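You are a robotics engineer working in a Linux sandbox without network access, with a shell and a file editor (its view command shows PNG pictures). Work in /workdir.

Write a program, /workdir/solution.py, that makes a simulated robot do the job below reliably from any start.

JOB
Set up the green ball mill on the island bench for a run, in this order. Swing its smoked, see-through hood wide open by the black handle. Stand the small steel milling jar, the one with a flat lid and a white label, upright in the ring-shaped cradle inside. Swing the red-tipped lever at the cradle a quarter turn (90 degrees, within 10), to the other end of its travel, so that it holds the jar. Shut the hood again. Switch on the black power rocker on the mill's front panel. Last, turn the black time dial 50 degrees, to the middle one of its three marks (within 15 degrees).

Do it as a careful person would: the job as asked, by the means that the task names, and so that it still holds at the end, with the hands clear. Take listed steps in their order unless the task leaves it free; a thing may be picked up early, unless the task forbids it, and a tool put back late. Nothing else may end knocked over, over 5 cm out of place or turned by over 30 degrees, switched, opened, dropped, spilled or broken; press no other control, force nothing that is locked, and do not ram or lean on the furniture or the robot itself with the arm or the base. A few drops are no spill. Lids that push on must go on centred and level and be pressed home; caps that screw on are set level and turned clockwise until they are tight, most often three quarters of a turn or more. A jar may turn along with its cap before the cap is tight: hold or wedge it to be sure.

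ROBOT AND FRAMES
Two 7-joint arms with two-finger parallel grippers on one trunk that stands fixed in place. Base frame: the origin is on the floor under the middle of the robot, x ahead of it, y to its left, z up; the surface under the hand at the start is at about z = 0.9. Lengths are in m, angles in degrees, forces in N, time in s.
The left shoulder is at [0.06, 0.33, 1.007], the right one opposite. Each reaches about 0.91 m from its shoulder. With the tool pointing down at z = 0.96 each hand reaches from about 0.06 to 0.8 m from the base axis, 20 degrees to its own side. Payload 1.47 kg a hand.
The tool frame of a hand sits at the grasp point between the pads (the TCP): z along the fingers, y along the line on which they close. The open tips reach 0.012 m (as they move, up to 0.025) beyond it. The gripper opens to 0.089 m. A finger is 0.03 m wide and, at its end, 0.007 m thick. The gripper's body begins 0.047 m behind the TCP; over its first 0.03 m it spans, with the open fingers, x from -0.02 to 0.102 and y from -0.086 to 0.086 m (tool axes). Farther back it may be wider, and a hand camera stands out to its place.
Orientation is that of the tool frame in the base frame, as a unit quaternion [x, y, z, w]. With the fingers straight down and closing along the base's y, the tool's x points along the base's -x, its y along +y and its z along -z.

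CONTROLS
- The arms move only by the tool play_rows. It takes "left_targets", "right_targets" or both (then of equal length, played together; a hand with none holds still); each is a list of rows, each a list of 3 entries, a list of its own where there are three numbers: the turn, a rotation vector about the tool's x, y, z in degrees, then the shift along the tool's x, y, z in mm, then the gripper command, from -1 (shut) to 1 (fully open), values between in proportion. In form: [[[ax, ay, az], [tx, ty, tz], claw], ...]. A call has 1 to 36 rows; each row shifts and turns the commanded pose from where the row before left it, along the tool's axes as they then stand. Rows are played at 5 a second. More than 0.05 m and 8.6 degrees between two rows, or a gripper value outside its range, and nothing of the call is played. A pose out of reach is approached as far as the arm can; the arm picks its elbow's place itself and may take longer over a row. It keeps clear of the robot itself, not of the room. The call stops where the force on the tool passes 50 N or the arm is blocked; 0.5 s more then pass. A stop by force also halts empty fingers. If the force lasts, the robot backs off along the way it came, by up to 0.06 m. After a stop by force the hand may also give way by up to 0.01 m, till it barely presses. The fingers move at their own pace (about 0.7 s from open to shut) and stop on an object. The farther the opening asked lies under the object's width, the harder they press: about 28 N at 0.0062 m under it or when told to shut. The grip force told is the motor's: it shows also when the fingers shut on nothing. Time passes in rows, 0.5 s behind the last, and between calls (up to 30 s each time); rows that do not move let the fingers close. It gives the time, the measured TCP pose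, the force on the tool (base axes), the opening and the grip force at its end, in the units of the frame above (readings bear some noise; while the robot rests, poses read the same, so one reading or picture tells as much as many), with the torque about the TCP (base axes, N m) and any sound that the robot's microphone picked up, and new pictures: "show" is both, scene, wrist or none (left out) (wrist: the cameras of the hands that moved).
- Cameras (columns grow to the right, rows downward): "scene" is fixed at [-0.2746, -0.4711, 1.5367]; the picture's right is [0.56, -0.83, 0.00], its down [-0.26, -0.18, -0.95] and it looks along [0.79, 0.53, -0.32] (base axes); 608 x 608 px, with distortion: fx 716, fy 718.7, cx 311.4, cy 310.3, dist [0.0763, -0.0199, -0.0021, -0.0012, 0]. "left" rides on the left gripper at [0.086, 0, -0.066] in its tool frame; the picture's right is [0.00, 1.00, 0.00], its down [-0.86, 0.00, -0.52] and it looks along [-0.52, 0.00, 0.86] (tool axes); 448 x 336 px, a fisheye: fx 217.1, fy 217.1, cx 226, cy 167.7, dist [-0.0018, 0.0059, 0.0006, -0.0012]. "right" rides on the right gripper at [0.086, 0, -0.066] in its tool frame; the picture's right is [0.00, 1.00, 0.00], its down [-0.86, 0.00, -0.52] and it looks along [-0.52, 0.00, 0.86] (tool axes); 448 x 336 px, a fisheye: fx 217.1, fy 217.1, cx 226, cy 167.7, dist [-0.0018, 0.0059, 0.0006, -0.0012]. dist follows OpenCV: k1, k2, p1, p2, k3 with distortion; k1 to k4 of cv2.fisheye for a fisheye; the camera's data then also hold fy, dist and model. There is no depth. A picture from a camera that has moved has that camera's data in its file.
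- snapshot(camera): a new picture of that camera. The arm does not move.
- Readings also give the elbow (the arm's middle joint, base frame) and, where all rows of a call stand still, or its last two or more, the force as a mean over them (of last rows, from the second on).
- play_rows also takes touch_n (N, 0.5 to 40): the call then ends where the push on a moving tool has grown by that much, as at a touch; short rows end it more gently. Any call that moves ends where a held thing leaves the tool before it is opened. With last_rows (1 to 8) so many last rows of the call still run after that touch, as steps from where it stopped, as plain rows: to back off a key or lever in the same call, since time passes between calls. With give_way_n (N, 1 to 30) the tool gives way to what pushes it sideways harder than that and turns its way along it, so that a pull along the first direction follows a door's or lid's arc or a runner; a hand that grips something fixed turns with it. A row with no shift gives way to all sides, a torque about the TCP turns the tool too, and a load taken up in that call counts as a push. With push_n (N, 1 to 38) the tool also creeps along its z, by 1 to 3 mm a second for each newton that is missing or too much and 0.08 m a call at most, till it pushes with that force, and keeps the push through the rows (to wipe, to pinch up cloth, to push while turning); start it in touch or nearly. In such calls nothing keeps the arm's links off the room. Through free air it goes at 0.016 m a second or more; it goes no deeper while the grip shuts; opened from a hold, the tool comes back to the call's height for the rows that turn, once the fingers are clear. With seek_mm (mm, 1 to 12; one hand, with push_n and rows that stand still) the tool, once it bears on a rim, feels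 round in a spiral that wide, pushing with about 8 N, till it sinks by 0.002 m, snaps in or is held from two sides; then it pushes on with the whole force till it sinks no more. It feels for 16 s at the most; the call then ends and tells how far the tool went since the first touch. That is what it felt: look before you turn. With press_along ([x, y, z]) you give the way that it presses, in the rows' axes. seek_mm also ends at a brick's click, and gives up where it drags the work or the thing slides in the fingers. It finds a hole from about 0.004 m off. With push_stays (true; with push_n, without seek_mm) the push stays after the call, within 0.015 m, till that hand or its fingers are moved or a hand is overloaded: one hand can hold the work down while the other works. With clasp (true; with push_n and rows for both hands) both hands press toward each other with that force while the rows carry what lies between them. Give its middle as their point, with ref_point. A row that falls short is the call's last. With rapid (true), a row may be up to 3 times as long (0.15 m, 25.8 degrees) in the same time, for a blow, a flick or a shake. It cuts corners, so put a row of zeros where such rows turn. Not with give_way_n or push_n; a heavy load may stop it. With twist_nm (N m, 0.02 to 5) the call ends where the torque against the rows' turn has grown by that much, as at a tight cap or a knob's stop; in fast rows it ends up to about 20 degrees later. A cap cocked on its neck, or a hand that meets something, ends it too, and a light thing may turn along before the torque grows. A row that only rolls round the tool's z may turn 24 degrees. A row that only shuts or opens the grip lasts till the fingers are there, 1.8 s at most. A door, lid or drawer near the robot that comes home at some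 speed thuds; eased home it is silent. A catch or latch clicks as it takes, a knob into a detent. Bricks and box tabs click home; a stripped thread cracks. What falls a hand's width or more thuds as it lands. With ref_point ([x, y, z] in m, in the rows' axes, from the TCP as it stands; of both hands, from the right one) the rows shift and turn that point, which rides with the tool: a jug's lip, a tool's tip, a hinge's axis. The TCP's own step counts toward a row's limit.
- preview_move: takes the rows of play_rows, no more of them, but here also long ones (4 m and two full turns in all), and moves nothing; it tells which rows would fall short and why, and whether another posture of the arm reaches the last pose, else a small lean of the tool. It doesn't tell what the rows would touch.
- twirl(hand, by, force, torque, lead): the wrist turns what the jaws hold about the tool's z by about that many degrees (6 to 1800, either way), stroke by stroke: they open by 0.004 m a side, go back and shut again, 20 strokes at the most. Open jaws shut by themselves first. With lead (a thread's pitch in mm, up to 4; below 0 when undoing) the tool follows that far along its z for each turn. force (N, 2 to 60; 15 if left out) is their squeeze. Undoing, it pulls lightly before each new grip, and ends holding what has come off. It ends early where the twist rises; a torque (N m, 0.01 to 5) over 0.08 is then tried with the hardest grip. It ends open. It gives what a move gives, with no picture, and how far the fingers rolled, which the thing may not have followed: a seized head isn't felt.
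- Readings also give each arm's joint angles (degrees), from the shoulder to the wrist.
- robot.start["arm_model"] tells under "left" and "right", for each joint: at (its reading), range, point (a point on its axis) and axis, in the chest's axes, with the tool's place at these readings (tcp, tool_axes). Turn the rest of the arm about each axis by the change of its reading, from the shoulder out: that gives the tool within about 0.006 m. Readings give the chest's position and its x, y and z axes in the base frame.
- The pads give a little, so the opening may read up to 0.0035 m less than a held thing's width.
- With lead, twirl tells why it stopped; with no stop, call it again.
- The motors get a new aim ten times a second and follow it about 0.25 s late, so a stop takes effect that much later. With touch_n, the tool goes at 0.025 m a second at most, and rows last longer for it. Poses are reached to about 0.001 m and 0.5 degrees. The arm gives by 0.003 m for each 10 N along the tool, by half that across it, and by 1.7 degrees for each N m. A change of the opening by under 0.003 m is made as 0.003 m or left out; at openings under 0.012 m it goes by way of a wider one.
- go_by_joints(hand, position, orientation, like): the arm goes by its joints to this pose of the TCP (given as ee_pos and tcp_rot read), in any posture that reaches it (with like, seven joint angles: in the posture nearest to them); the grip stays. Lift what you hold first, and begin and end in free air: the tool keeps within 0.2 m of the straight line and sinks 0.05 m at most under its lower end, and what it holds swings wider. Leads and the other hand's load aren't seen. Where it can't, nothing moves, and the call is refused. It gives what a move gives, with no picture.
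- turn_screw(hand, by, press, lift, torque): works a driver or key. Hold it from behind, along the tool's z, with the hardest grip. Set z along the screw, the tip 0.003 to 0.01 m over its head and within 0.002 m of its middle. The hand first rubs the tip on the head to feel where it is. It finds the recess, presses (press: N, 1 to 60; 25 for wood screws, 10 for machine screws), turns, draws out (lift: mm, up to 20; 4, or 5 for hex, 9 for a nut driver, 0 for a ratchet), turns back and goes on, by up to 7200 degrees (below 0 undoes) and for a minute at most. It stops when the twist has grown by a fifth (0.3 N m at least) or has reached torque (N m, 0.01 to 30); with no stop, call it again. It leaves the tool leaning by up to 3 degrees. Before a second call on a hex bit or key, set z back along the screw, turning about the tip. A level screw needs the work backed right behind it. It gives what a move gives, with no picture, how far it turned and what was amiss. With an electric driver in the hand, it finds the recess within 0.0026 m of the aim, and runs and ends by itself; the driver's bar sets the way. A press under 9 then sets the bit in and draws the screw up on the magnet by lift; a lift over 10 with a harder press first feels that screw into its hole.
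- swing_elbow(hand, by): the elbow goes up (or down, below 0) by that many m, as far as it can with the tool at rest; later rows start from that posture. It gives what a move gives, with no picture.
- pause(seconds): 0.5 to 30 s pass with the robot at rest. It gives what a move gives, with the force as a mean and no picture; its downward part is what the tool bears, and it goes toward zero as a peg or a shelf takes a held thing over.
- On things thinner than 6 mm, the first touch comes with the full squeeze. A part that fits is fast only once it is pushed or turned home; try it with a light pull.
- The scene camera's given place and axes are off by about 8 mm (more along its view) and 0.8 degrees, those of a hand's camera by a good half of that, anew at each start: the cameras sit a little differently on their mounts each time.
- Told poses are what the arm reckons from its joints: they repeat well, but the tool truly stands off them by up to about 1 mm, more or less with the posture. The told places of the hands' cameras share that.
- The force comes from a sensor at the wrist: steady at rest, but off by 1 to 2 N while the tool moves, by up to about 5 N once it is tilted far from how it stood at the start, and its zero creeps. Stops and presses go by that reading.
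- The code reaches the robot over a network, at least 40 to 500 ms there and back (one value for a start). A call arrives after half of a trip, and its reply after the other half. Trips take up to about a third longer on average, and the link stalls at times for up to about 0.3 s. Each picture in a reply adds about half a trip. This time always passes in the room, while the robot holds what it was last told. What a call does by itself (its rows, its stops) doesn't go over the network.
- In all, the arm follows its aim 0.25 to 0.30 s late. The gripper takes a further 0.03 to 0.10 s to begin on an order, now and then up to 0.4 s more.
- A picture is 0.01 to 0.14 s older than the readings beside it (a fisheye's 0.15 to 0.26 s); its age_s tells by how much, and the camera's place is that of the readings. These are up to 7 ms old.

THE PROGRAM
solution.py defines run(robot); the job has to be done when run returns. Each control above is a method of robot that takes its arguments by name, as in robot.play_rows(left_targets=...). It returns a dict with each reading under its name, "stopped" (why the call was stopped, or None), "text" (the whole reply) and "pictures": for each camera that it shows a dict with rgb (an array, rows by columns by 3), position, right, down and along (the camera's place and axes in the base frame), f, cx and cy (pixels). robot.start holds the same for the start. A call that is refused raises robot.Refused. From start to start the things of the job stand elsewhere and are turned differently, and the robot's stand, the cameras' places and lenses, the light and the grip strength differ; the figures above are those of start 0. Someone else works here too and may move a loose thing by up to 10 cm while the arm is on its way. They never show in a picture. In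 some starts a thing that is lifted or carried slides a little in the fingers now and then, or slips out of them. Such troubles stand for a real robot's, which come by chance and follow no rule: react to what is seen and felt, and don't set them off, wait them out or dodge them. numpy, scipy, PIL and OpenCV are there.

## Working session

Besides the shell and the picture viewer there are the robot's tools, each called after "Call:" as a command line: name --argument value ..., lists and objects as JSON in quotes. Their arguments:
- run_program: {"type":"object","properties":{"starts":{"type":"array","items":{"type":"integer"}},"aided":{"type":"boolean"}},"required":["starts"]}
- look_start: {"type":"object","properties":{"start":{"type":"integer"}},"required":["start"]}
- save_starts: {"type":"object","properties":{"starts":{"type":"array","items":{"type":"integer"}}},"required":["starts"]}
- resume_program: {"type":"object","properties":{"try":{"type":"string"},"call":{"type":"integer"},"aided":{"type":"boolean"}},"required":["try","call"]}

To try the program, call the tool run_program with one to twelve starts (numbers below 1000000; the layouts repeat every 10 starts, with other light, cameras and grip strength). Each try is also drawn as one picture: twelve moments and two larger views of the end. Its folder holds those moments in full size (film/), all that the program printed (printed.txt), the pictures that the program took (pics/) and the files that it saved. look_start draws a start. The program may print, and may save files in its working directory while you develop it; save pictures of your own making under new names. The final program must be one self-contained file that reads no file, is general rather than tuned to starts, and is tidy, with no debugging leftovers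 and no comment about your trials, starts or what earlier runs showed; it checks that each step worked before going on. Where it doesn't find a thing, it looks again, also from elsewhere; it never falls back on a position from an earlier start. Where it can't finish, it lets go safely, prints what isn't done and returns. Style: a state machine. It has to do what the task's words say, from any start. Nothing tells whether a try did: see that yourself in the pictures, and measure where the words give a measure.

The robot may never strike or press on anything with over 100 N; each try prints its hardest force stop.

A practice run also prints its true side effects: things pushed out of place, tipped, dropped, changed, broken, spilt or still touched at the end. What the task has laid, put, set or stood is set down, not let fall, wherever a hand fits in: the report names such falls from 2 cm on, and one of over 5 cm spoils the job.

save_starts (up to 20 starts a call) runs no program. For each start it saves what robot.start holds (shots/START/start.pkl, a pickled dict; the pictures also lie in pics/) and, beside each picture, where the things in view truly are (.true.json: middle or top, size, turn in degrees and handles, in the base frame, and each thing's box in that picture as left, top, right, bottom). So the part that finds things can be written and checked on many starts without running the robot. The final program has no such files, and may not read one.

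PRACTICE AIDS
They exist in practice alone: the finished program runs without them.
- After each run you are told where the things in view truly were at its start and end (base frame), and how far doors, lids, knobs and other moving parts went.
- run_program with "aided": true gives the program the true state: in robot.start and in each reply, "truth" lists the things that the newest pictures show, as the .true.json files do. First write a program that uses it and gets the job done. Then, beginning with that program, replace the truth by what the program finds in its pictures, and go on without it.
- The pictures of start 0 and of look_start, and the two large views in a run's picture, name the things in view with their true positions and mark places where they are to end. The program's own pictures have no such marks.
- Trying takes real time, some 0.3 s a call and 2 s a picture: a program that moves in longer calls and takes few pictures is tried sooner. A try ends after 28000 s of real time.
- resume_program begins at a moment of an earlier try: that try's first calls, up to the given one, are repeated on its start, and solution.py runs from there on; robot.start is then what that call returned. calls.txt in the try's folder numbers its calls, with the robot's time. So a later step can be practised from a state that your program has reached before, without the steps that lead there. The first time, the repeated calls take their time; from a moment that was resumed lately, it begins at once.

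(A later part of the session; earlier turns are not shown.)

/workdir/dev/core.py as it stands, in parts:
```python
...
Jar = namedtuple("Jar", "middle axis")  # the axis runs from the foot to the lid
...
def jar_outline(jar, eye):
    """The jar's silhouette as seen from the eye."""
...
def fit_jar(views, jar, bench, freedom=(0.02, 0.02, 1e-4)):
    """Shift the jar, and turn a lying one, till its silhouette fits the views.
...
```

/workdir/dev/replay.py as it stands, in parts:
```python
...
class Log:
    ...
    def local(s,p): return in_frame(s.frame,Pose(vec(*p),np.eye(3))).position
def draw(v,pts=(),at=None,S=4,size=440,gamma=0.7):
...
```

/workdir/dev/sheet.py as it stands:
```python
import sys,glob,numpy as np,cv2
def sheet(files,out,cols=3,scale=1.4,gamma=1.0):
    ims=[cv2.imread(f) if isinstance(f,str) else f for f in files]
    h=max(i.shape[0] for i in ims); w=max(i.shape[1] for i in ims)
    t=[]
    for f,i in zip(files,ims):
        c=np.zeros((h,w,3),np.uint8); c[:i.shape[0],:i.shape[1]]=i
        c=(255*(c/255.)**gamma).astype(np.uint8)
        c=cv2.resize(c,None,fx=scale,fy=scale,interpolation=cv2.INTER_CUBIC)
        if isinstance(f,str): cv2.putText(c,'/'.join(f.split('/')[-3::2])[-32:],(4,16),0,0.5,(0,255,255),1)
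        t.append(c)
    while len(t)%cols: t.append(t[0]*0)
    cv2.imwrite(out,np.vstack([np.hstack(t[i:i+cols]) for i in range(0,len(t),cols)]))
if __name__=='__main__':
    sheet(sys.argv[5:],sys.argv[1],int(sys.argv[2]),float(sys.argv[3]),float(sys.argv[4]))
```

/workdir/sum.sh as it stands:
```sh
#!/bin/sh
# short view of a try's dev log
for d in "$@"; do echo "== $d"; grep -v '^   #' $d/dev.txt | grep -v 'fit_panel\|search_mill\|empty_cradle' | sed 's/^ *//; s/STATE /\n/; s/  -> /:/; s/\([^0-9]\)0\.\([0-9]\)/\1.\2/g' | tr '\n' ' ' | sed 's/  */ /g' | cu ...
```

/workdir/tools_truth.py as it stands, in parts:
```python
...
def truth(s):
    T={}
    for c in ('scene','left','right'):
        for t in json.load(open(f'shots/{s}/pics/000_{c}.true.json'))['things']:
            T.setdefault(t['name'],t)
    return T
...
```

```bash
cd /workdir && sed -n '/SEAT_JAR/,$p' runs/015_start62/dev.txt | cut -c1-220 | head -60
```

```text
STATE SEAT_JAR 
   #45 r n17 t83.3 p[0.472, 0.0683, 1.1134] F[-0.2, 0.4, 0.2] w0.0 g22.3 q[8, -12, 34, 124, 12, 22, -6] row 15 (right hand): the held thing left the tool
Could not stand the jar in the cradle: stopped in row 15 (right hand): the held thing left the tool; the commanded pose is now the measured one
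   #46 r n5 t85.1 p[0.446, 0.0447, 1.1489] F[0.3, -0.2, -0.3] w0.0 g22.9 q[12, -21, 30, 125, 18, 29, -10] 
STATE CHECK_CRADLE 
   #48 r n5 t87.1 p[0.4885, -0.09, 1.1764] F[0.5, -0.1, 0.0] w0.0887 g0.1 q[1, -32, 25, 132, 13, 30, 0] 
   #49 snap {'hood': 80.0, 'clamp': 0.0, 'switch': -7.0, 'dial': -0.0} ([0.259, 0.151, 0.921], 87, -72.0)
   empty_cradle  -> [-0.1227 -0.0008  0.004 ]
STATE FIND_JAR 
   #51 r n5 t89.5 p[0.3536, -0.0886, 1.1417] F[0.4, -0.3, -0.1] w0.0887 g0.0 q[6, -55, 30, 143, 16, 48, 12] 
   #52 snap {'hood': 80.0, 'clamp': 0.0, 'switch': -7.0, 'dial': -0.0} ([0.259, 0.151, 0.921], 87, -72.0)
   empty_cradle  -> [-0.1216 -0.0006  0.004 ]
   spot_jar  -> Jar([-0.414   0.2407 -0.119 ],[-0.98 -0.19  0.  ])
   #54 r n8 t95.0 p[0.1807, 0.1051, 1.0434] F[-0.1, -0.5, 0.3] w0.0887 g0.1 q[14, -58, 64, 142, 28, 34, 32] 
   #55 snap {'hood': 80.0, 'switch': -7.0, 'dial': -0.0} ([0.259, 0.151, 0.921], 87, -72.0)
   empty_cradle  -> [-0.1216 -0.0006  0.004 ]
   spot_jar  -> Jar([-0.4137  0.241  -0.119 ],[-0.97 -0.24  0.  ])
STATE TURN_JAR 
  do take_jar ((25, 13.877, 0.078))
   #58 r n4 t100.1 p[0.1928, 0.1351, 0.9724] F[0.4, -0.6, -0.4] w0.0781 g0.1 q[-1, -80, 87, 137, 29, 33, 60] 
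   #59 snap {'hood': 80.0, 'switch': -7.0, 'dial': -0.0} ([0.259, 0.151, 0.921], 87, -72.0)
   fit_jar (Jar([-0.4133  0.2406 -0.119 ],[-0.96 -0.28  0.  ]), (0.780)) shift [ 0.0004 -0.0003 -0.    ]
   #60 r n10 t105.0 p[0.2358, 0.1438, 0.9317] F[0.1, -0.2, -0.3] w0.0781 g0.1 q[-11, -55, 92, 138, -22, 21, 100] 
   #61 snap {'hood': 80.0, 'switch': -7.0, 'dial': -0.0} ([0.259, 0.151, 0.921], 87, -72.0)
   fit_jar (Jar([-0.4136  0.2399 -0.119 ],[-0.96 -0.28  0.  ]), (0.750)) shift [-0.0002 -0.0007  0.    ]
   #62 r n1 t107.3 p[0.2359, 0.144, 0.932] F[0.6, -0.6, 0.0] w0.0441 g28.7 q[-11, -55, 92, 138, -22, 21, 99] 
   #63 r n21 t113.1 p[0.4947, 0.0233, 1.0923] F[-0.2, -0.6, -3.5] w0.0431 g27.0 q[-56, -22, 70, 130, -70, -40, 73] 
  do put_on_deck (65, 20, -180)
   #64 r n31 t120.1 p[0.5035, 0.0368, 1.1062] F[0.1, -0.2, -3.3] w0.0431 g26.4 q[-125, -55, 95, 26, -114, -94, 5] 
   #65 r n11 t122.7 p[0.505, 0.0379, 1.0875] F[-0.3, 0.1, -3.3] w0.0431 g26.3 q[-113, -52, 97, 45, -121, -86, -2] row 9 (right hand): TOUCH
   #66 r n1 t124.1 p[0.5052, 0.0377, 1.0875] F[0.1, -0.3, -0.1] w0.0597 g0.0 q[-115, -53, 97, 43, -121, -87, -1] 
   #67 r n5 t126.0 p[0.4842, 0.028, 1.1335] F[0.4, 0.4, -0.5] w0.0597 g0.1 q[-118, -50, 95, 34, -119, -94, 2] 
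STATE FIND_JAR 
   #69 r n2 t127.2 p[0.484, 0.0294, 1.1348] F[-0.1, -0.5, -0.2] w0.0597 g0.3 q[-122, -51, 97, 28, -118, -95, 5] 
Could not find the jar: the right arm fell short of its pose
   #70 r n5 t128.4 p[0.4789, 0.0267, 1.1466] F[0.2, 0.3, -0.2] w0.0597 g0.2 q[-124, -49, 103, 24, -123, -96, 7] 
Could not draw back: the right arm fell short of its pose
STATE CHECK_CRADLE 
   #72 r n2 t129.7 p[0.4779, 0.0264, 1.1485] F[0.1, 0.2, 0.2] w0.0597 g0.0 q[-122, -49, 102, 26, -123, -95, 6] 
Could not see what is in the cradle: the right arm fell short of its pose
   #73 r n5 t130.9 p[0.4717, 0.0225, 1.1584] F[-0.1, -0.2, -0.3] w0.0597 g0.0 q[-122, -48, 102, 27, -124, -96, 6] 
Could not draw back: the right arm fell short of its pose
STATE CHECK_CRADLE 
   #75 r n2 t132.2 p[0.4715, 0.0224, 1.16] F[0.0, 0.2, -0.3] w0.0597 g0.1 q[-122, -47, 102, 27, -124, -96, 6] 
Could not see what is in the cradle: the right arm fell short of its pose
   #76 r n5 t133.4 p[0.4655, 0.0185, 1.1729] F[0.2, -0.1, -0.3] w0.0597 g0.1 q[-123, -45, 110, 25, -131, -96, 8] 
Could not draw back: the right arm fell short of its pose
STATE CHECK_CRADLE 
   #78 r n3 t134.6 p[0.4643, 0.0182, 1.1756] F[-0.1, -0.2, -0.4] w0.0597 g0.1 q[-121, -44, 109, 27, -132, -95, 8] 
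Could not see what is in the cradle: the right arm fell short of its pose
   #79 r n5 t135.6 p[0.4597, 0.0157, 1.1818] F[-0.7, 0.2, -0.3] w0.0593 g0.0 q[-121, -44, 108, 26, -132, -96, 8] 
Could not draw back: the right arm fell short of its pose
STATE CHECK_CRADLE 
   #81 r n3 t136.8 p[0.4598, 0.0152, 1.1841] F[0.1, -0.5, -0.2] w0.0593 g0.2 q[-121, -43, 109, 27, -132, -96, 7] 
Could not see what is in the cradle: the right arm fell short of its pose
   #82 r n5 t138.0 p[0.4525, 0.0121, 1.1935] F[0.6, -0.2, -0.7] w0.0597 g0.0 q[-121, -42, 112, 27, -136, -96, 8] 
Could not draw back: the right arm fell short of its pose
Not done: stand the jar in the cradle, swing the lever, shut the hood, switch on the power, turn the time dial.
```

```bash
cd /workdir && W=400 ./sum.sh runs/015_start63 runs/015_start64| cut -c1-400
```

```text
== runs/015_start63
 RAISE_HANDS FIND_MILL OPEN_HOOD hood_angle:-.500 hood_angle:79.750 CHECK_CRADLE FIND_JAR spot_jar:Jar([-.3446 .2 -.111 ],[0. 0. 1.]) spot_jar:Jar([-.3453 .2013 -.111 ],[0. 0. 1.]) do take_jar ((45, 40, .078)) fit_jar (Jar([-.3453 .2013 -.111 ],[0. 0. 1.]), (.997)) shift [-0. -0. 0.] fit_jar (Jar([-.3456 .2025 -.111 ],[0. 0. 1.]), (1.000)) shift [-.0003 .0012 -0. ] SEAT_JAR SAB lay [-.137 .147 .01

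== runs/015_start64
 RAISE_HANDS FIND_MILL OPEN_HOOD hood_angle:-.750 hood_angle:79.750 CHECK_CRADLE FIND_JAR spot_jar:None spot_jar:Jar([-.373 .1482 -.111 ],[0. 0. 1.]) spot_jar:Jar([-.376 .1481 -.111 ],[0. 0. 1.]) do take_jar ((45, 40, .078)) fit_jar (Jar([-.375 .1479 -.111 ],[0. 0. 1.]), (.988)) shift [ .001 -.0002 -0. ] fit_jar (Jar([-.375 .1481 -.111 ],[0. 0. 1.]), (1.000)) shift [ 0. .0002 -0. ] SEAT_JAR SAB la
```

View /workdir/runs/015_start62/film.png

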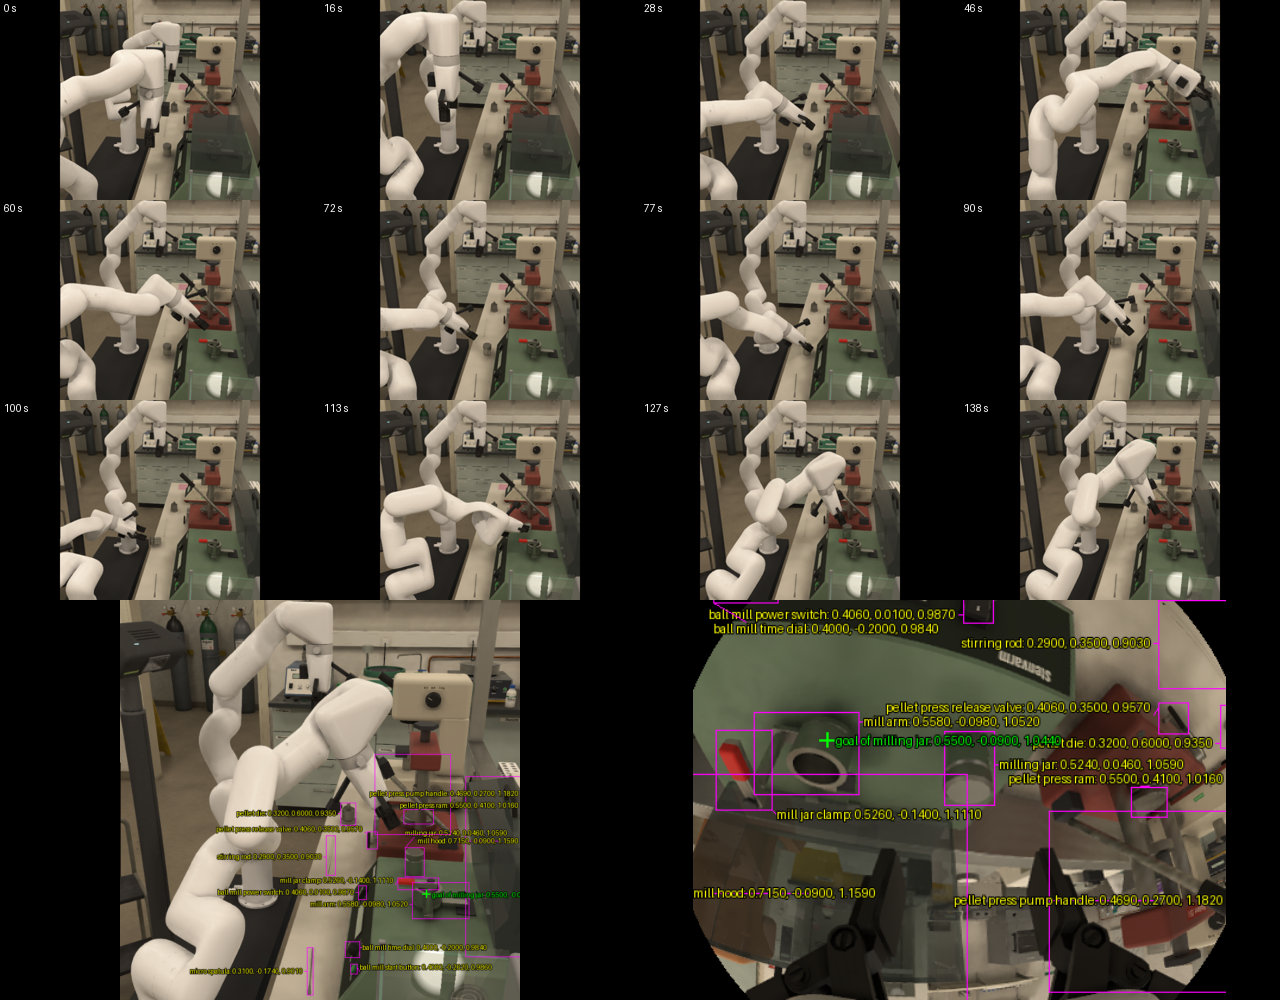

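```bash
cd /workdir && sed -n '/SAB lay/,$p' runs/015_start63/dev.txt | grep -v "snap\|empty_cradle\|preview" | cut -c1-170 | sed 's/ F\[[^]]*\]//; s/ g[0-9.]* / /' | head -150
```

```text
SAB lay [-0.137  0.147  0.011] [-0.95  0.33 -0.  ]
   #49 r n1 t89.2 p[0.5075, 0.1161, 1.0625] w0.06 q[15, 35, 65, 83, -76, 91, -78] 
   #50 r n5 t90.9 p[0.4739, 0.1276, 1.0977] w0.06 q[19, 33, 65, 80, -74, 96, -78] 
Could not stand the jar in the cradle: SAB let go
   #51 r n5 t92.5 p[0.4404, 0.1388, 1.1335] w0.06 q[25, 32, 65, 74, -72, 101, -80] 
STATE CHECK_CRADLE 
   #53 r n2 t93.7 p[0.4398, 0.1385, 1.1737] w0.06 q[30, 32, 63, 66, -73, 105, -85] 
   #54 r n21 t98.5 p[0.4399, 0.1386, 1.1728] w0.06 q[-17, 12, 82, 92, -37, 60, 48] 
   #55 r n6 t101.2 p[0.4888, -0.0402, 1.175] w0.0889 q[-73, 40, 132, 121, -69, 58, 59] 
STATE FIND_JAR 
   #58 r n5 t103.1 p[0.3534, -0.0411, 1.1411] w0.0889 q[-78, 45, 151, 133, -60, 74, 73] 
   spot_jar  -> None
   #61 r n5 t107.4 p[0.4144, 0.09, 1.1695] w0.0889 q[-66, 18, 132, 111, -54, 57, 66] 
   spot_jar  -> Jar([-0.1345  0.1488  0.011 ],[-0.94  0.33  0.  ])
   #64 r n3 t111.1 p[0.4612, 0.0631, 1.1716] w0.0889 q[-66, 26, 126, 115, -58, 46, 54] 
   spot_jar  -> Jar([-0.135   0.1475  0.011 ],[-0.93  0.36  0.  ])
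STATE TURN_JAR 
  do take_jar ((25, -21.002, 0.078))
   #68 r n8 t117.3 p[0.4727, 0.1321, 1.1012] w0.0779 q[-75, -29, 131, 88, -47, 68, 99] 
   fit_jar (Jar([-0.1345  0.1478  0.011 ],[-0.94  0.35  0.  ]), (0.842)) shift [ 0.0005  0.0003 -0.    ]
   #70 r n10 t120.9 p[0.5162, 0.1153, 1.0608] w0.0779 q[-80, -31, 130, 92, -47, 60, 101] 
   fit_jar (Jar([-0.1349  0.147   0.011 ],[-0.94  0.33  0.  ]), (0.772)) shift [-0.0004 -0.0008 -0.    ]
   #72 r n1 t122.9 p[0.516, 0.1154, 1.0608] w0.0441 q[-80, -31, 130, 92, -47, 60, 101] 
   #73 r n12 t125.9 p[0.4956, 0.0727, 1.0894] w0.0441 q[-56, 11, 94, 115, -130, -3, 117] 
  do put_on_deck (65, 20, -180)
   #74 r n31 t133.4 p[0.5048, 0.0854, 1.1052] w0.0441 q[-17, 45, 98, 89, -67, 83, -122] 
   #75 r n11 t135.9 p[0.5045, 0.0864, 1.0848] w0.0441 q[-17, 46, 97, 91, -67, 81, -121] row 9 (right hand): TOUCH
   #76 r n1 t136.9 p[0.5045, 0.0864, 1.0849] w0.06 q[-17, 46, 97, 91, -67, 81, -121] 
   #77 r n5 t138.6 p[0.4847, 0.079, 1.1307] w0.06 q[-19, 42, 101, 89, -63, 85, -122] 
STATE FIND_JAR 
   #79 r n2 t139.9 p[0.4842, 0.0787, 1.1706] w0.06 q[-15, 40, 101, 81, -62, 90, -125] 
   #80 r n24 t145.3 p[0.4843, 0.0791, 1.1704] w0.06 q[-41, 17, 101, 97, -40, 59, 43] 
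   #81 r n3 t146.7 p[0.4131, 0.0892, 1.1699] w0.0889 q[-60, 21, 129, 111, -58, 59, 68] 
   spot_jar  -> Jar([-0.1554  0.1287  0.019 ],[ 0.  0. -1.])
   #84 r n3 t150.5 p[0.4412, 0.0431, 1.1804] w0.0889 q[-64, 35, 130, 118, -65, 54, 57] 
   spot_jar  -> Jar([-0.1605  0.1272  0.019 ],[0. 0. 1.])
STATE PICK_JAR 
  do take_jar ((60, 40, 0.078))
   #87 r n4 t156.6 p[0.4884, 0.0642, 1.1552] w0.0779 q[-38, 31, 103, 97, -44, 65, 30] 
   fit_jar (Jar([-0.1584  0.1287  0.019 ],[0. 0. 1.]), (0.876)) shift [0.0021 0.0015 0.    ]
   #89 r n10 t160.3 p[0.5097, 0.0838, 1.0918] w0.0779 q[-31, 32, 92, 100, -48, 56, 32] 
   fit_jar (Jar([-0.1587  0.13    0.019 ],[0. 0. 1.]), (0.706)) shift [-0.0002  0.0013 -0.    ]
   #91 r n1 t162.3 p[0.5096, 0.0841, 1.0929] w0.0441 q[-31, 32, 92, 100, -48, 56, 32] 
STATE SEAT_JAR 
   #92 r n4 t163.7 p[0.5085, 0.0838, 1.1134] w0.0441 q[-31, 34, 94, 98, -46, 58, 25] 
   fit_jar (Jar([-0.1629  0.1255  0.0265],[0. 0. 1.]), (0.702)) shift [-0.0031 -0.004  -0.013 ]
  do put_on_deck (60, 45, 0)
   #94 r n2 t164.9 p[0.5082, 0.0846, 1.1139] w0.0441 q[-31, 34, 94, 98, -46, 58, 25] 
   #95 r n11 t167.6 p[0.5082, 0.0844, 1.0929] w0.0441 q[-31, 35, 93, 100, -48, 56, 26] row 10 (right hand): TOUCH
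   #96 r n1 t168.6 p[0.5082, 0.0845, 1.0929] w0.0604 q[-31, 34, 93, 100, -48, 56, 27] 
   #97 r n5 t170.3 p[0.4899, 0.067, 1.1365] w0.0604 q[-39, 33, 102, 100, -44, 61, 25] 
STATE FIND_JAR 
   #99 r n5 t172.0 p[0.4135, 0.089, 1.1693] w0.0889 q[-59, 21, 128, 111, -58, 59, 67] 
   spot_jar  -> Jar([-0.1574  0.13    0.019 ],[ 0.  0. -1.])
   #102 r n3 t175.9 p[0.4389, 0.0441, 1.1797] w0.0889 q[-64, 35, 130, 118, -65, 55, 58] 
   spot_jar  -> Jar([-0.1615  0.128   0.019 ],[0. 0. 1.])
STATE PICK_JAR 
  do take_jar ((60, 40, 0.078))
   #105 r n4 t181.3 p[0.4873, 0.0671, 1.1561] w0.0779 q[-38, 31, 103, 96, -45, 65, 30] 
   fit_jar (Jar([-0.1595  0.1297  0.019 ],[0. 0. 1.]), (0.790)) shift [0.002  0.0017 0.    ]
   #107 r n10 t185.1 p[0.5079, 0.0858, 1.0922] w0.0779 q[-31, 33, 92, 100, -48, 56, 32] 
   fit_jar (Jar([-0.1592  0.1302  0.019 ],[0. 0. 1.]), (0.713)) shift [ 0.0004  0.0004 -0.    ]
   #109 r n1 t187.0 p[0.5081, 0.0855, 1.0922] w0.0437 q[-31, 33, 92, 100, -48, 56, 32] 
STATE SEAT_JAR 
   #110 r n4 t188.5 p[0.5082, 0.0839, 1.1136] w0.0437 q[-31, 34, 94, 98, -47, 59, 26] 
   fit_jar (Jar([-0.1635  0.1253  0.0271],[0. 0. 1.]), (0.728)) shift [-0.0034 -0.0043 -0.0132]
  do put_on_deck (60, 45, 0)
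   #112 r n2 t189.7 p[0.5085, 0.084, 1.1126] w0.0437 q[-31, 34, 94, 98, -47, 58, 25] 
   #113 r n11 t192.2 p[0.5085, 0.0848, 1.0924] w0.0437 q[-31, 35, 93, 100, -49, 56, 27] row 10 (right hand): TOUCH
   #114 r n1 t193.5 p[0.5085, 0.0849, 1.0924] w0.06 q[-31, 35, 93, 100, -49, 56, 27] 
   #115 r n5 t195.1 p[0.4904, 0.066, 1.136] w0.06 q[-39, 34, 103, 100, -45, 61, 25] 
STATE FIND_JAR 
   #117 r n5 t196.9 p[0.4135, 0.0898, 1.1694] w0.0889 q[-59, 21, 128, 111, -58, 60, 68] 
   spot_jar  -> Jar([-0.1605  0.1302  0.019 ],[ 0.  0. -1.])
   #120 r n3 t200.4 p[0.4359, 0.0445, 1.1804] w0.0889 q[-64, 36, 130, 118, -66, 56, 58] 
   spot_jar  -> Jar([-0.1591  0.1296  0.019 ],[0. 0. 1.])
STATE PICK_JAR 
  do take_jar ((60, 40, 0.078))
   #123 r n4 t206.2 p[0.4899, 0.0688, 1.1557] w0.0779 q[-36, 31, 102, 96, -45, 65, 30] 
   fit_jar (Jar([-0.1598  0.13    0.019 ],[0. 0. 1.]), (0.760)) shift [-0.0007  0.0004  0.    ]
   #125 r n10 t209.9 p[0.5077, 0.0851, 1.0922] w0.0779 q[-31, 33, 92, 100, -49, 56, 32] 
   fit_jar (Jar([-0.159   0.1296  0.019 ],[0. 0. 1.]), (0.721)) shift [ 0.0008 -0.0004  0.    ]
   #127 r n1 t211.9 p[0.5078, 0.0849, 1.0922] w0.0433 q[-31, 33, 92, 101, -49, 56, 33] 
STATE SEAT_JAR 
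   #128 r n4 t213.3 p[0.5081, 0.0835, 1.1135] w0.0433 q[-31, 34, 94, 98, -47, 59, 26] 
   fit_jar (Jar([-0.1625  0.1259  0.0286],[0. 0. 1.]), (0.662)) shift [-0.0028 -0.0035 -0.0117]
  do put_on_deck (60, 45, 0)
   #130 r n2 t214.5 p[0.5081, 0.0846, 1.1126] w0.0433 q[-31, 34, 94, 98, -47, 58, 26] 
   #131 r n11 t217.1 p[0.5078, 0.0842, 1.0923] w0.0433 q[-32, 36, 94, 101, -49, 56, 27] row 10 (right hand): TOUCH
   #132 r n1 t218.2 p[0.5078, 0.0842, 1.0923] w0.0589 q[-32, 36, 94, 101, -49, 56, 27] 
   #133 r n5 t219.8 p[0.4898, 0.0665, 1.1355] w0.0589 q[-39, 34, 103, 100, -45, 61, 26] 
STATE FIND_JAR 
   #135 r n5 t221.7 p[0.4135, 0.0896, 1.1697] w0.0889 q[-58, 21, 128, 111, -58, 60, 68] 
   spot_jar  -> Jar([-0.1604  0.1283  0.019 ],[ 0.  0. -1.])
   #138 r n3 t225.2 p[0.4355, 0.0429, 1.18] w0.0889 q[-63, 36, 130, 118, -65, 56, 58] 
   spot_jar  -> Jar([-0.1599  0.1298  0.019 ],[0. 0. 1.])
STATE PICK_JAR 
  do take_jar ((60, 40, 0.078))
   #141 r n4 t230.8 p[0.489, 0.0683, 1.1564] w0.0779 q[-37, 32, 103, 96, -46, 65, 30] 
   fit_jar (Jar([-0.1601  0.129   0.019 ],[0. 0. 1.]), (0.769)) shift [-0.0002 -0.0008 -0.    ]
   #143 r n10 t234.6 p[0.508, 0.0836, 1.0922] w0.0779 q[-31, 33, 93, 101, -50, 56, 33] 
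   fit_jar (Jar([-0.16    0.1296  0.019 ],[0. 0. 1.]), (0.813)) shift [ 0.0001  0.0006 -0.    ]
   #145 r n1 t236.5 p[0.5078, 0.084, 1.0921] w0.0437 q[-31, 33, 93, 100, -49, 57, 33] 
STATE SEAT_JAR 
   #146 r n4 t237.9 p[0.508, 0.0833, 1.1131] w0.0437 q[-31, 36, 96, 98, -49, 60, 26] 
   fit_jar (Jar([-0.1618  0.1261  0.0294],[0. 0. 1.]), (0.706)) shift [-0.0017 -0.0031 -0.0106]
  do put_on_deck (60, 45, 0)
   #148 r n2 t239.2 p[0.5081, 0.0846, 1.1135] w0.0437 q[-31, 36, 95, 97, -49, 60, 26] 
   #149 r n11 t241.8 p[0.5086, 0.0845, 1.092] w0.0437 q[-32, 36, 94, 100, -50, 56, 28] row 10 (right hand): TOUCH
   #150 r n1 t242.8 p[0.5088, 0.0845, 1.0921] w0.0593 q[-32, 36, 94, 100, -50, 56, 28] 
   #151 r n5 t244.4 p[0.4908, 0.0666, 1.1359] w0.0593 q[-39, 34, 103, 100, -46, 61, 26] 
STATE FIND_JAR 
   #153 r n5 t246.2 p[0.4137, 0.0884, 1.1702] w0.0889 q[-58, 22, 128, 111, -58, 60, 68] 
   spot_jar  -> Jar([-0.1596  0.1308  0.019 ],[0. 0. 1.])
   #156 r n3 t250.1 p[0.4357, 0.0454, 1.18] w0.0889 q[-63, 36, 130, 118, -66, 56, 58] 
   spot_jar  -> Jar([-0.1591  0.1306  0.019 ],[0. 0. 1.])
STATE PICK_JAR 
  do take_jar ((60, 40, 0.078))
   #159 r n4 t255.9 p[0.4906, 0.0689, 1.1564] w0.0779 q[-36, 32, 102, 96, -46, 65, 30] 
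   fit_jar (Jar([-0.1601  0.1304  0.019 ],[0. 0. 1.]), (0.761)) shift [-0.001  -0.0002  0.    ]
   #161 r n10 t259.7 p[0.5075, 0.0859, 1.0923] w0.0779 q[-30, 33, 92, 100, -49, 56, 33] 
   fit_jar (Jar([-0.1583  0.1299  0.019 ],[0. 0. 1.]), (0.760)) shift [ 0.0018 -0.0005 -0.    ]
   #163 r n1 t261.6 p[0.5079, 0.0855, 1.0924] w0.0441 q[-31, 33, 92, 100, -49, 56, 33] 
STATE SEAT_JAR 
   #164 r n4 t263.1 p[0.5078, 0.0838, 1.1128] w0.0441 q[-31, 36, 95, 97, -48, 60, 26] 
   fit_jar (Jar([-0.1634  0.126   0.0267],[0. 0. 1.]), (0.689)) shift [-0.0034 -0.004  -0.0127]
  do put_on_deck (60, 45, 0)
   #166 r n2 t264.3 p[0.5076, 0.0842, 1.1139] w0.0441 q[-31, 36, 95, 97, -48, 60, 26] 
   #167 r n11 t266.9 p[0.5074, 0.0833, 1.0922] w0.0441 q[-32, 36, 94, 101, -50, 56, 28] row 10 (right hand): TOUCH
   #168 r n1 t268.0 p[0.5075, 0.0833, 1.0923] w0.0604 q[-32, 36, 94, 101, -50, 56, 27] 
   #169 r n5 t269.6 p[0.4894, 0.0658, 1.1351] w0.0604 q[-39, 34, 103, 100, -46, 61, 25] 
STATE FIND_JAR 
   #171 r n5 t271.4 p[0.4132, 0.0899, 1.1707] w0.0889 q[-58, 21, 128, 110, -58, 60, 68] 
   spot_jar  -> Jar([-0.1612  0.1291  0.019 ],[ 0.  0. -1.])
   #174 r n3 t275.1 p[0.4351, 0.0433, 1.18] w0.0889 q[-63, 36, 130, 118, -66, 56, 58] 
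   spot_jar  -> Jar([-0.1606  0.13    0.019 ],[0. 0. 1.])
STATE PICK_JAR 
  do take_jar ((60, 40, 0.078))
   #177 r n4 t280.6 p[0.4887, 0.0684, 1.1558] w0.0779 q[-37, 32, 103, 96, -46, 65, 31] 
   fit_jar (Jar([-0.1598  0.1286  0.019 ],[0. 0. 1.]), (0.761)) shift [ 0.0009 -0.0014  0.    ]
   #179 r n10 t284.4 p[0.5084, 0.0836, 1.0922] w0.0779 q[-31, 33, 93, 101, -50, 57, 33] 
   fit_jar (Jar([-0.1598  0.1294  0.019 ],[0. 0. 1.]), (0.640)) shift [-0.      0.0008 -0.    ]
   #181 r n1 t286.3 p[0.5081, 0.0839, 1.0923] w0.0437 q[-31, 33, 93, 100, -50, 57, 33] 
STATE SEAT_JAR 
   #182 r n4 t287.8 p[0.5086, 0.0836, 1.1137] w0.0437 q[-31, 35, 95, 97, -48, 60, 26] 
   fit_jar (Jar([-0.1629  0.1251  0.0272],[0. 0. 1.]), (0.715)) shift [-0.0031 -0.0044 -0.0132]
  do put_on_deck (60, 45, 0)
   #184 r n2 t289.0 p[0.5073, 0.0844, 1.1125] w0.0437 q[-31, 36, 95, 97, -48, 60, 26] 
   #185 r n11 t291.6 p[0.5091, 0.0836, 1.0923] w0.0437 q[-32, 36, 94, 100, -50, 56, 27] row 10 (right hand): TOUCH
   #186 r n1 t292.6 p[0.5091, 0.0836, 1.0924] w0.0593 q[-32, 36, 94, 100, -50, 56, 27] 
```

```bash
cd /workdir && sed -n '/SAB lay/,$p' runs/015_start63/dev.txt | grep "snap\|STATE\|Could\|take_jar\|put_on" | cut -c1-170 | sed "s/{[^}]*}//" | awk 'NR<28 || NR>95' ; sed -n '/SAB lay/,$p' runs/015_start64/dev.txt | grep -v "empty_cradle\|preview" | cut -c1-170 | sed 's/ F\[[^]]*\]//; s/ g[0-9.]* / /; s/{[^}]*}//'
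```

```text
Could not stand the jar in the cradle: SAB let go
STATE CHECK_CRADLE 
   #56 snap  ([0.539, 0.107, 1.051], 87, 69.0)
STATE FIND_JAR 
   #59 snap  ([0.539, 0.107, 1.051], 87, 69.0)
   #62 snap  ([0.539, 0.107, 1.051], 87, 69.0)
   #65 snap  ([0.539, 0.107, 1.051], 87, 69.0)
STATE TURN_JAR 
  do take_jar ((25, -21.002, 0.078))
   #69 snap  ([0.539, 0.107, 1.051], 87, 69.0)
   #71 snap  ([0.539, 0.107, 1.051], 87, 69.0)
  do put_on_deck (65, 20, -180)
STATE FIND_JAR 
   #82 snap  ([0.515, 0.089, 1.059], 0, -92.0)
   #85 snap  ([0.515, 0.089, 1.059], 0, -92.0)
STATE PICK_JAR 
  do take_jar ((60, 40, 0.078))
   #88 snap  ([0.515, 0.089, 1.059], 0, -92.0)
   #90 snap  ([0.515, 0.089, 1.059], 0, -92.0)
STATE SEAT_JAR 
   #93 snap  ([0.514, 0.089, 1.08], 0, -88.0)
  do put_on_deck (60, 45, 0)
STATE FIND_JAR 
   #100 snap  ([0.513, 0.09, 1.059], 0, -87.0)
   #103 snap  ([0.513, 0.09, 1.059], 0, -87.0)
STATE PICK_JAR 
  do take_jar ((60, 40, 0.078))
   #308 snap  ([0.513, 0.089, 1.059], 0, -57.0)
   #310 snap  ([0.513, 0.089, 1.059], 0, -57.0)
STATE SEAT_JAR 
   #313 snap  ([0.513, 0.089, 1.08], 1, -53.0)
  do put_on_deck (60, 45, 0)
STATE FIND_JAR 
   #320 snap  ([0.513, 0.09, 1.059], 0, -53.0)
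   #323 snap  ([0.513, 0.09, 1.059], 0, -53.0)
STATE PICK_JAR 
  do take_jar ((60, 40, 0.078))
   #326 snap  ([0.513, 0.09, 1.059], 0, -53.0)
   #328 snap  ([0.513, 0.09, 1.059], 0, -53.0)
STATE SEAT_JAR 
   #331 snap  ([0.514, 0.089, 1.081], 0, -48.0)
STATE CHECK_CRADLE 
   #338 snap  ([0.55, -0.04, 1.073], 0, -18.0)
SAB lay [-0.184  0.154  0.011] [-0.97 -0.22  0.  ]
   #52 r n1 t94.6 p[0.5592, 0.0551, 1.0619] w0.0604 q[117, 52, -94, 110, 56, 36, 174] 
   #53 r n5 t96.2 p[0.5244, 0.0471, 1.0982] w0.0604 q[125, 55, -104, 112, 56, 43, 174] 
Could not stand the jar in the cradle: SAB let go
   #54 r n5 t97.8 p[0.4898, 0.039, 1.1332] w0.0604 q[131, 57, -112, 114, 54, 49, 175] 
STATE CHECK_CRADLE 
   #57 r n2 t99.1 p[0.4901, 0.039, 1.1732] w0.0604 q[128, 58, -116, 108, 54, 56, 175] 
   #58 r n25 t104.7 p[0.4912, 0.0393, 1.1729] w0.0604 q[152, 17, -118, 104, 10, 49, 9] 
   #59 r n5 t106.3 p[0.5215, -0.0908, 1.1514] w0.0888 q[158, 35, -133, 134, 21, 18, 5] 
   #60 snap  ([0.59, 0.069, 1.051], 87, -72.0)
STATE FIND_JAR 
   #62 r n3 t107.8 p[0.4527, -0.0903, 1.1401] w0.0888 q[163, 44, -139, 134, 31, 41, -5] 
   #63 snap  ([0.59, 0.069, 1.051], 87, -72.0)
   spot_jar  -> Jar([-0.1853  0.1557  0.011 ],[-0.98 -0.18  0.  ])
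   #65 r n5 t112.5 p[0.5104, 0.0209, 1.1714] w0.0888 q[152, 26, -122, 117, 32, 31, -13] 
   #66 snap  ([0.59, 0.069, 1.051], 87, -72.0)
   spot_jar  -> Jar([-0.1846  0.1565  0.011 ],[-0.98 -0.17  0.  ])
STATE TURN_JAR 
  do take_jar ((25, 10.044, 0.078))
   #69 r n5 t117.3 p[0.5191, 0.0542, 1.1011] w0.078 q[133, 48, -96, 126, 37, 6, 15] 
   #70 snap  ([0.59, 0.069, 1.051], 87, -72.0)
   fit_jar (Jar([-0.183   0.1589  0.011 ],[-0.98 -0.19  0.  ]), (0.729)) shift [ 0.0016  0.0024 -0.    ]
   #71 r n10 t121.0 p[0.5653, 0.064, 1.0604] w0.078 q[118, 45, -82, 121, 36, -2, 16] 
   #72 snap  ([0.59, 0.069, 1.051], 87, -72.0)
   fit_jar (Jar([-0.184   0.1588  0.011 ],[-0.98 -0.19  0.  ]), (0.836)) shift [-0.001  -0.0002 -0.    ]
   #73 r n1 t122.9 p[0.5653, 0.0637, 1.0605] w0.044 q[118, 45, -82, 121, 36, -2, 16] 
   #74 r n8 t125.6 p[0.5957, 0.0226, 1.0883] w0.044 q[20, 11, -2, 111, -80, -25, 67] 
  do put_on_deck (65, 20, -180)
   #75 r n31 t134.0 p[0.6042, 0.0366, 1.1053] w0.044 q[-15, 40, 80, 78, -55, 74, -139] 
   #76 r n12 t136.6 p[0.6042, 0.0369, 1.0858] w0.044 q[-17, 40, 80, 82, -56, 71, -138] row 10 (right hand): TOUCH
   #77 r n1 t137.6 p[0.6042, 0.0368, 1.0859] w0.06 q[-17, 40, 80, 82, -56, 71, -138] 
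   #78 r n5 t139.2 p[0.5837, 0.0295, 1.1306] w0.06 q[-19, 36, 83, 80, -52, 75, -139] 
STATE FIND_JAR 
   #81 r n2 t140.5 p[0.5838, 0.03, 1.1715] w0.06 q[-14, 35, 82, 71, -51, 81, -142] 
   #82 r n25 t146.1 p[0.5844, 0.0296, 1.1708] w0.06 q[-18, 13, 62, 89, -26, 53, 25] 
   #83 r n6 t148.0 p[0.432, 0.0992, 1.0909] w0.0888 q[-12, -19, 60, 127, 11, 19, 9] 
   #84 snap  ([0.613, 0.04, 1.059], 0, 174.0)
   spot_jar  -> Jar([-0.1628  0.1314  0.019 ],[0. 0. 1.])
   #86 r n6 t152.4 p[0.5336, -0.0022, 1.1794] w0.0888 q[-10, -16, 41, 117, 14, 28, -5] 
   #87 snap  ([0.613, 0.04, 1.059], 0, 174.0)
   spot_jar  -> Jar([-0.1612  0.1303  0.019 ],[0. 0. 1.])
STATE PICK_JAR 
  do take_jar ((60, 40, 0.078))
   #89 r n4 t157.3 p[0.5875, 0.0195, 1.156] w0.078 q[-8, 12, 46, 87, -7, 55, -2] 
   #90 snap  ([0.613, 0.04, 1.059], 0, 174.0)
   fit_jar (Jar([-0.1595  0.1303  0.019 ],[0. 0. 1.]), (0.898)) shift [ 0.0016 -0.      0.    ]
   #91 r n10 t161.1 p[0.6077, 0.0355, 1.0927] w0.078 q[-7, 18, 47, 91, -14, 46, 2] 
   #92 snap  ([0.613, 0.04, 1.059], 0, 174.0)
   fit_jar (Jar([-0.1591  0.1306  0.019 ],[0. 0. 1.]), (0.816)) shift [0.0005 0.0003 0.    ]
   #93 r n1 t163.1 p[0.6077, 0.0353, 1.0929] w0.044 q[-7, 18, 47, 91, -14, 46, 2] 
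STATE SEAT_JAR 
   #94 r n4 t164.5 p[0.6073, 0.0348, 1.1134] w0.044 q[-8, 19, 48, 87, -12, 51, -5] 
   #95 snap  ([0.612, 0.041, 1.079], 0, 179.0)
   fit_jar (Jar([-0.1607  0.1294  0.0336],[0. 0. 1.]), (0.797)) shift [-0.0006 -0.0011 -0.0058]
   #96 r n10 t167.5 p[0.648, -0.0982, 1.1514] w0.044 q[-25, 29, 56, 68, -1, 75, -52] 
   #97 r n19 t171.8 p[0.649, -0.0975, 1.1068] w0.044 q[-29, 29, 59, 78, -1, 66, -53] row 19 (right hand): TOUCH
   #98 r n1 t172.8 p[0.649, -0.0974, 1.1069] w0.0564 q[-29, 29, 59, 78, -1, 66, -53] 
   #99 r n5 t174.5 p[0.6464, -0.1046, 1.1644] w0.0564 q[-26, 30, 58, 66, -2, 76, -51] 
STATE CHECK_CRADLE 
   #101 r n9 t177.0 p[0.588, -0.0909, 1.1758] w0.0888 q[-46, -26, 61, 115, 40, 33, -22] 
   #102 snap  ([0.65, -0.089, 1.073], 0, -151.0)
   fit_jar (Jar([-0.1228 -0.0006  0.033 ],[0. 0. 1.]), (0.530)) shift [-0.0004 -0.0002 -0.    ]
SAB seated
The mill is set up for a run.
```

```bash
cd /workdir && cat dev/replay.py; ls runs/015_start63/pics | head -5; cat dev/ik.py | head -80
```

```text
"""Helpers to reload the views of a logged try."""
import sys,time,pickle,glob,re; sys.path.insert(0,'/workdir/dev'); sys.path.insert(0,'/workdir')
import core; from core import *
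from sheet import sheet
np.set_printoptions(precision=4, suppress=True, linewidth=200)
PIV={0:(.722,-.09),1:(.722,-.14),2:(.672,-.09),3:(.672,-.04),4:(.772,-.09),5:(.722,-.09),6:(.772,-.09),7:(.772,-.14),8:(.772,-.09),9:(.722,-.09)}
class Log:
    def __init__(s,d,fit=True):
        s.d=d; s.calls=pickle.load(open(d+'/log.pkl','rb')); s.start=int(d.rstrip('/').split('start')[-1]); s.P=vec(*PIV[s.start%10],1.04)
        s.views={}; s.truth={}; s.side={}; last=s.calls[0][2]
        for n,(name,k,rep) in enumerate(s.calls):
            if name=='snapshot':
                h=k['camera']
                s.views[n]=View(rep['pictures'][h],Pose(vec(*last[h+'_ee_pos']),Rotation.from_quat(last[h+'_tcp_rot']).as_matrix()),last[h+'_width'])
                s.truth[n]={t['name']:t for t in rep.get('truth') or []}; s.side[n]=h
            elif 'right_ee_pos' in rep: last=rep
        s.R=[n for n in s.views if s.side[n]=='right']
        if fit:
            vs=[s.views[n] for n in s.R[:5]]; fr,mo=np.r_[s.P,0],np.zeros(6)
            for i in range(1,6): fr,mo,sh=fit_panel(vs[:i],fr,mo)
            s.frame,s.mount,s.share=fr,mo,sh
            for v in s.views.values(): v.place(fr,mo)
            s.bench=bench_colour(vs)
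    def local(s,p): return in_frame(s.frame,Pose(vec(*p),np.eye(3))).position
def draw(v,pts=(),at=None,S=4,size=440,gamma=0.7):
    im=cv2.resize((255*(v.rgb[...,::-1]/255.)**gamma).astype(np.uint8),None,fx=S,fy=S,interpolation=cv2.INTER_CUBIC)
    for k,c in enumerate(pts):
        for p in (v.project(c) if c.shape[-1]==3 else c): cv2.circle(im,tuple(int(round(a)) for a in (p+.5)*S-.5),1,[(0,255,255),(255,0,255),(255,255,0)][k%3],-1)
    if at is not None:
        c=(v.project(at)*S).astype(int); im=cv2.copyMakeBorder(im,size,size,size,size,0); c=np.clip(c,0,[448*S,336*S])+size
        im=im[c[1]-size//2:c[1]+size//2,c[0]-size//2:c[0]+size//2]
    return im
000_left.json
000_left.png
000_right.json
000_right.png
000_scene.json
from replay import *
M=pickle.load(open('/workdir/runs/012_start59/log.pkl','rb'))[0][2]['arm_model']['right']
PT,AX=np.array(M['point']),unit(np.array(M['axis'])); TA=np.array(M['tool_axes']).T; CH=vec(0,0,1.007)
def fk(q):
    p=vec(*M['tcp']); R=TA
    for i in range(6,-1,-1):
        r=rot(AX[i],q[i]-M['at'][i]); p=PT[i]+r@(p-PT[i]); R=r@R
    return p+CH,R
# wrist centre in the tool frame lies on a circle about the tool's z
W=(PT[5]-M['tcp'])@TA; RAD=np.hypot(*W[:2])
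def near_reach(pose,P):
    """cheap test: can the wrist centre be brought within the arm's length?"""
    s=(vec(.06,-.33,1.007)-P-pose.position)@pose.axes
    return np.hypot(np.hypot(*s[:2])-RAD,s[2]-W[2])
if __name__=='__main__':
    print(W,RAD)
    best=max(np.linalg.norm(PT[3]+rot(AX[3],a)@(PT[5]-PT[3])-PT[0]) for a in np.arange(-100,84)); print(best)
```

```bash
cd /workdir && cat > dev/t27.py <<'E'
from replay import *
ims=[]
for d,ns in (('runs/015_start63',(43,82,85,88,90,93,111,331)),('runs/015_start64',(90,92,95,102))):
    L=Log(d)
    for n in ns:
        if n not in L.views: n=max(k for k in L.views if k<n)
        v=L.views[n]; j=L.truth[n]['milling jar']; t=L.local(j['centre'])
        jar,(sh,)=fit_jar([v],Jar(t,Z),L.bench,freedom=(0.01,0.01,0.01))
        print(n,j,sh,jar.middle-t)
        ims.append(draw(v,[jar_outline(Jar(t,Z),v.eye).points[::2],jar_outline(jar,v.eye).points[::2]],t+0.015*Z,S=3 if np.linalg.norm(t-v.eye)<.17 else 5,size=360))
cv2.imwrite('v/close.png',np.vstack([np.hstack(ims[i:i+4]) for i in range(0,len(ims),4)]))
E
python3 dev/t27.py | cut -c1-260
```

```text
43 {'name': 'milling jar', 'centre': [0.328, 0.162, 0.929], 'size': [0.044, 0.044, 0.058], 'yaw': -78.0, 'tilt': 0, 'foot_top_z': [0.9, 0.958]} 1.0 [-0.0004 -0.0004 -0.0004]
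82 {'name': 'milling jar', 'centre': [0.515, 0.089, 1.059], 'size': [0.044, 0.044, 0.058], 'yaw': -92.0, 'tilt': 0, 'foot_top_z': [1.03, 1.088]} 0.9533915226536696 [ 0.0095 -0.0016 -0.0229]
85 {'name': 'milling jar', 'centre': [0.515, 0.089, 1.059], 'size': [0.044, 0.044, 0.058], 'yaw': -92.0, 'tilt': 0, 'foot_top_z': [1.03, 1.088]} 0.696267497687497 [ 0.0024  0.0027 -0.0132]
88 {'name': 'milling jar', 'centre': [0.515, 0.089, 1.059], 'size': [0.044, 0.044, 0.058], 'yaw': -92.0, 'tilt': 0, 'foot_top_z': [1.03, 1.088]} 0.9006541506255835 [-0.0022 -0.0011 -0.0089]
90 {'name': 'milling jar', 'centre': [0.515, 0.089, 1.059], 'size': [0.044, 0.044, 0.058], 'yaw': -92.0, 'tilt': 0, 'foot_top_z': [1.03, 1.088]} 0.7084801724056768 [-0.0004  0.0002  0.0001]
93 {'name': 'milling jar', 'centre': [0.514, 0.089, 1.08], 'size': [0.044, 0.044, 0.058], 'yaw': -88.0, 'tilt': 0, 'foot_top_z': [1.051, 1.109]} 0.7016293975714901 [-0.0036 -0.0042 -0.0132]
111 {'name': 'milling jar', 'centre': [0.513, 0.089, 1.08], 'size': [0.044, 0.044, 0.058], 'yaw': -83.0, 'tilt': 0, 'foot_top_z': [1.051, 1.11]} 0.7280482470623181 [-0.0031 -0.0044 -0.0125]
331 {'name': 'milling jar', 'centre': [0.514, 0.089, 1.081], 'size': [0.044, 0.044, 0.058], 'yaw': -48.0, 'tilt': 0, 'foot_top_z': [1.051, 1.11]} 0.6981404405484835 [-0.0007 -0.0017 -0.0068]
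90 {'name': 'milling jar', 'centre': [0.613, 0.04, 1.059], 'size': [0.044, 0.044, 0.058], 'yaw': 174.0, 'tilt': 0, 'foot_top_z': [1.03, 1.088]} 0.8984399112382291 [ 0.0001 -0.0001  0.0021]
92 {'name': 'milling jar', 'centre': [0.613, 0.04, 1.059], 'size': [0.044, 0.044, 0.058], 'yaw': 174.0, 'tilt': 0, 'foot_top_z': [1.03, 1.088]} 0.81523656850429 [0.0006 0.0002 0.0005]
95 {'name': 'milling jar', 'centre': [0.612, 0.041, 1.079], 'size': [0.044, 0.044, 0.058], 'yaw': 179.0, 'tilt': 0, 'foot_top_z': [1.05, 1.109]} 0.7976141651247021 [-0.0001 -0.002  -0.0049]
102 {'name': 'milling jar', 'centre': [0.65, -0.089, 1.073], 'size': [0.044, 0.044, 0.058], 'yaw': -151.0, 'tilt': 0, 'foot_top_z': [1.044, 1.102]} 0.8266809202830564 [ 0.0003 -0.0021 -0.0077]
```

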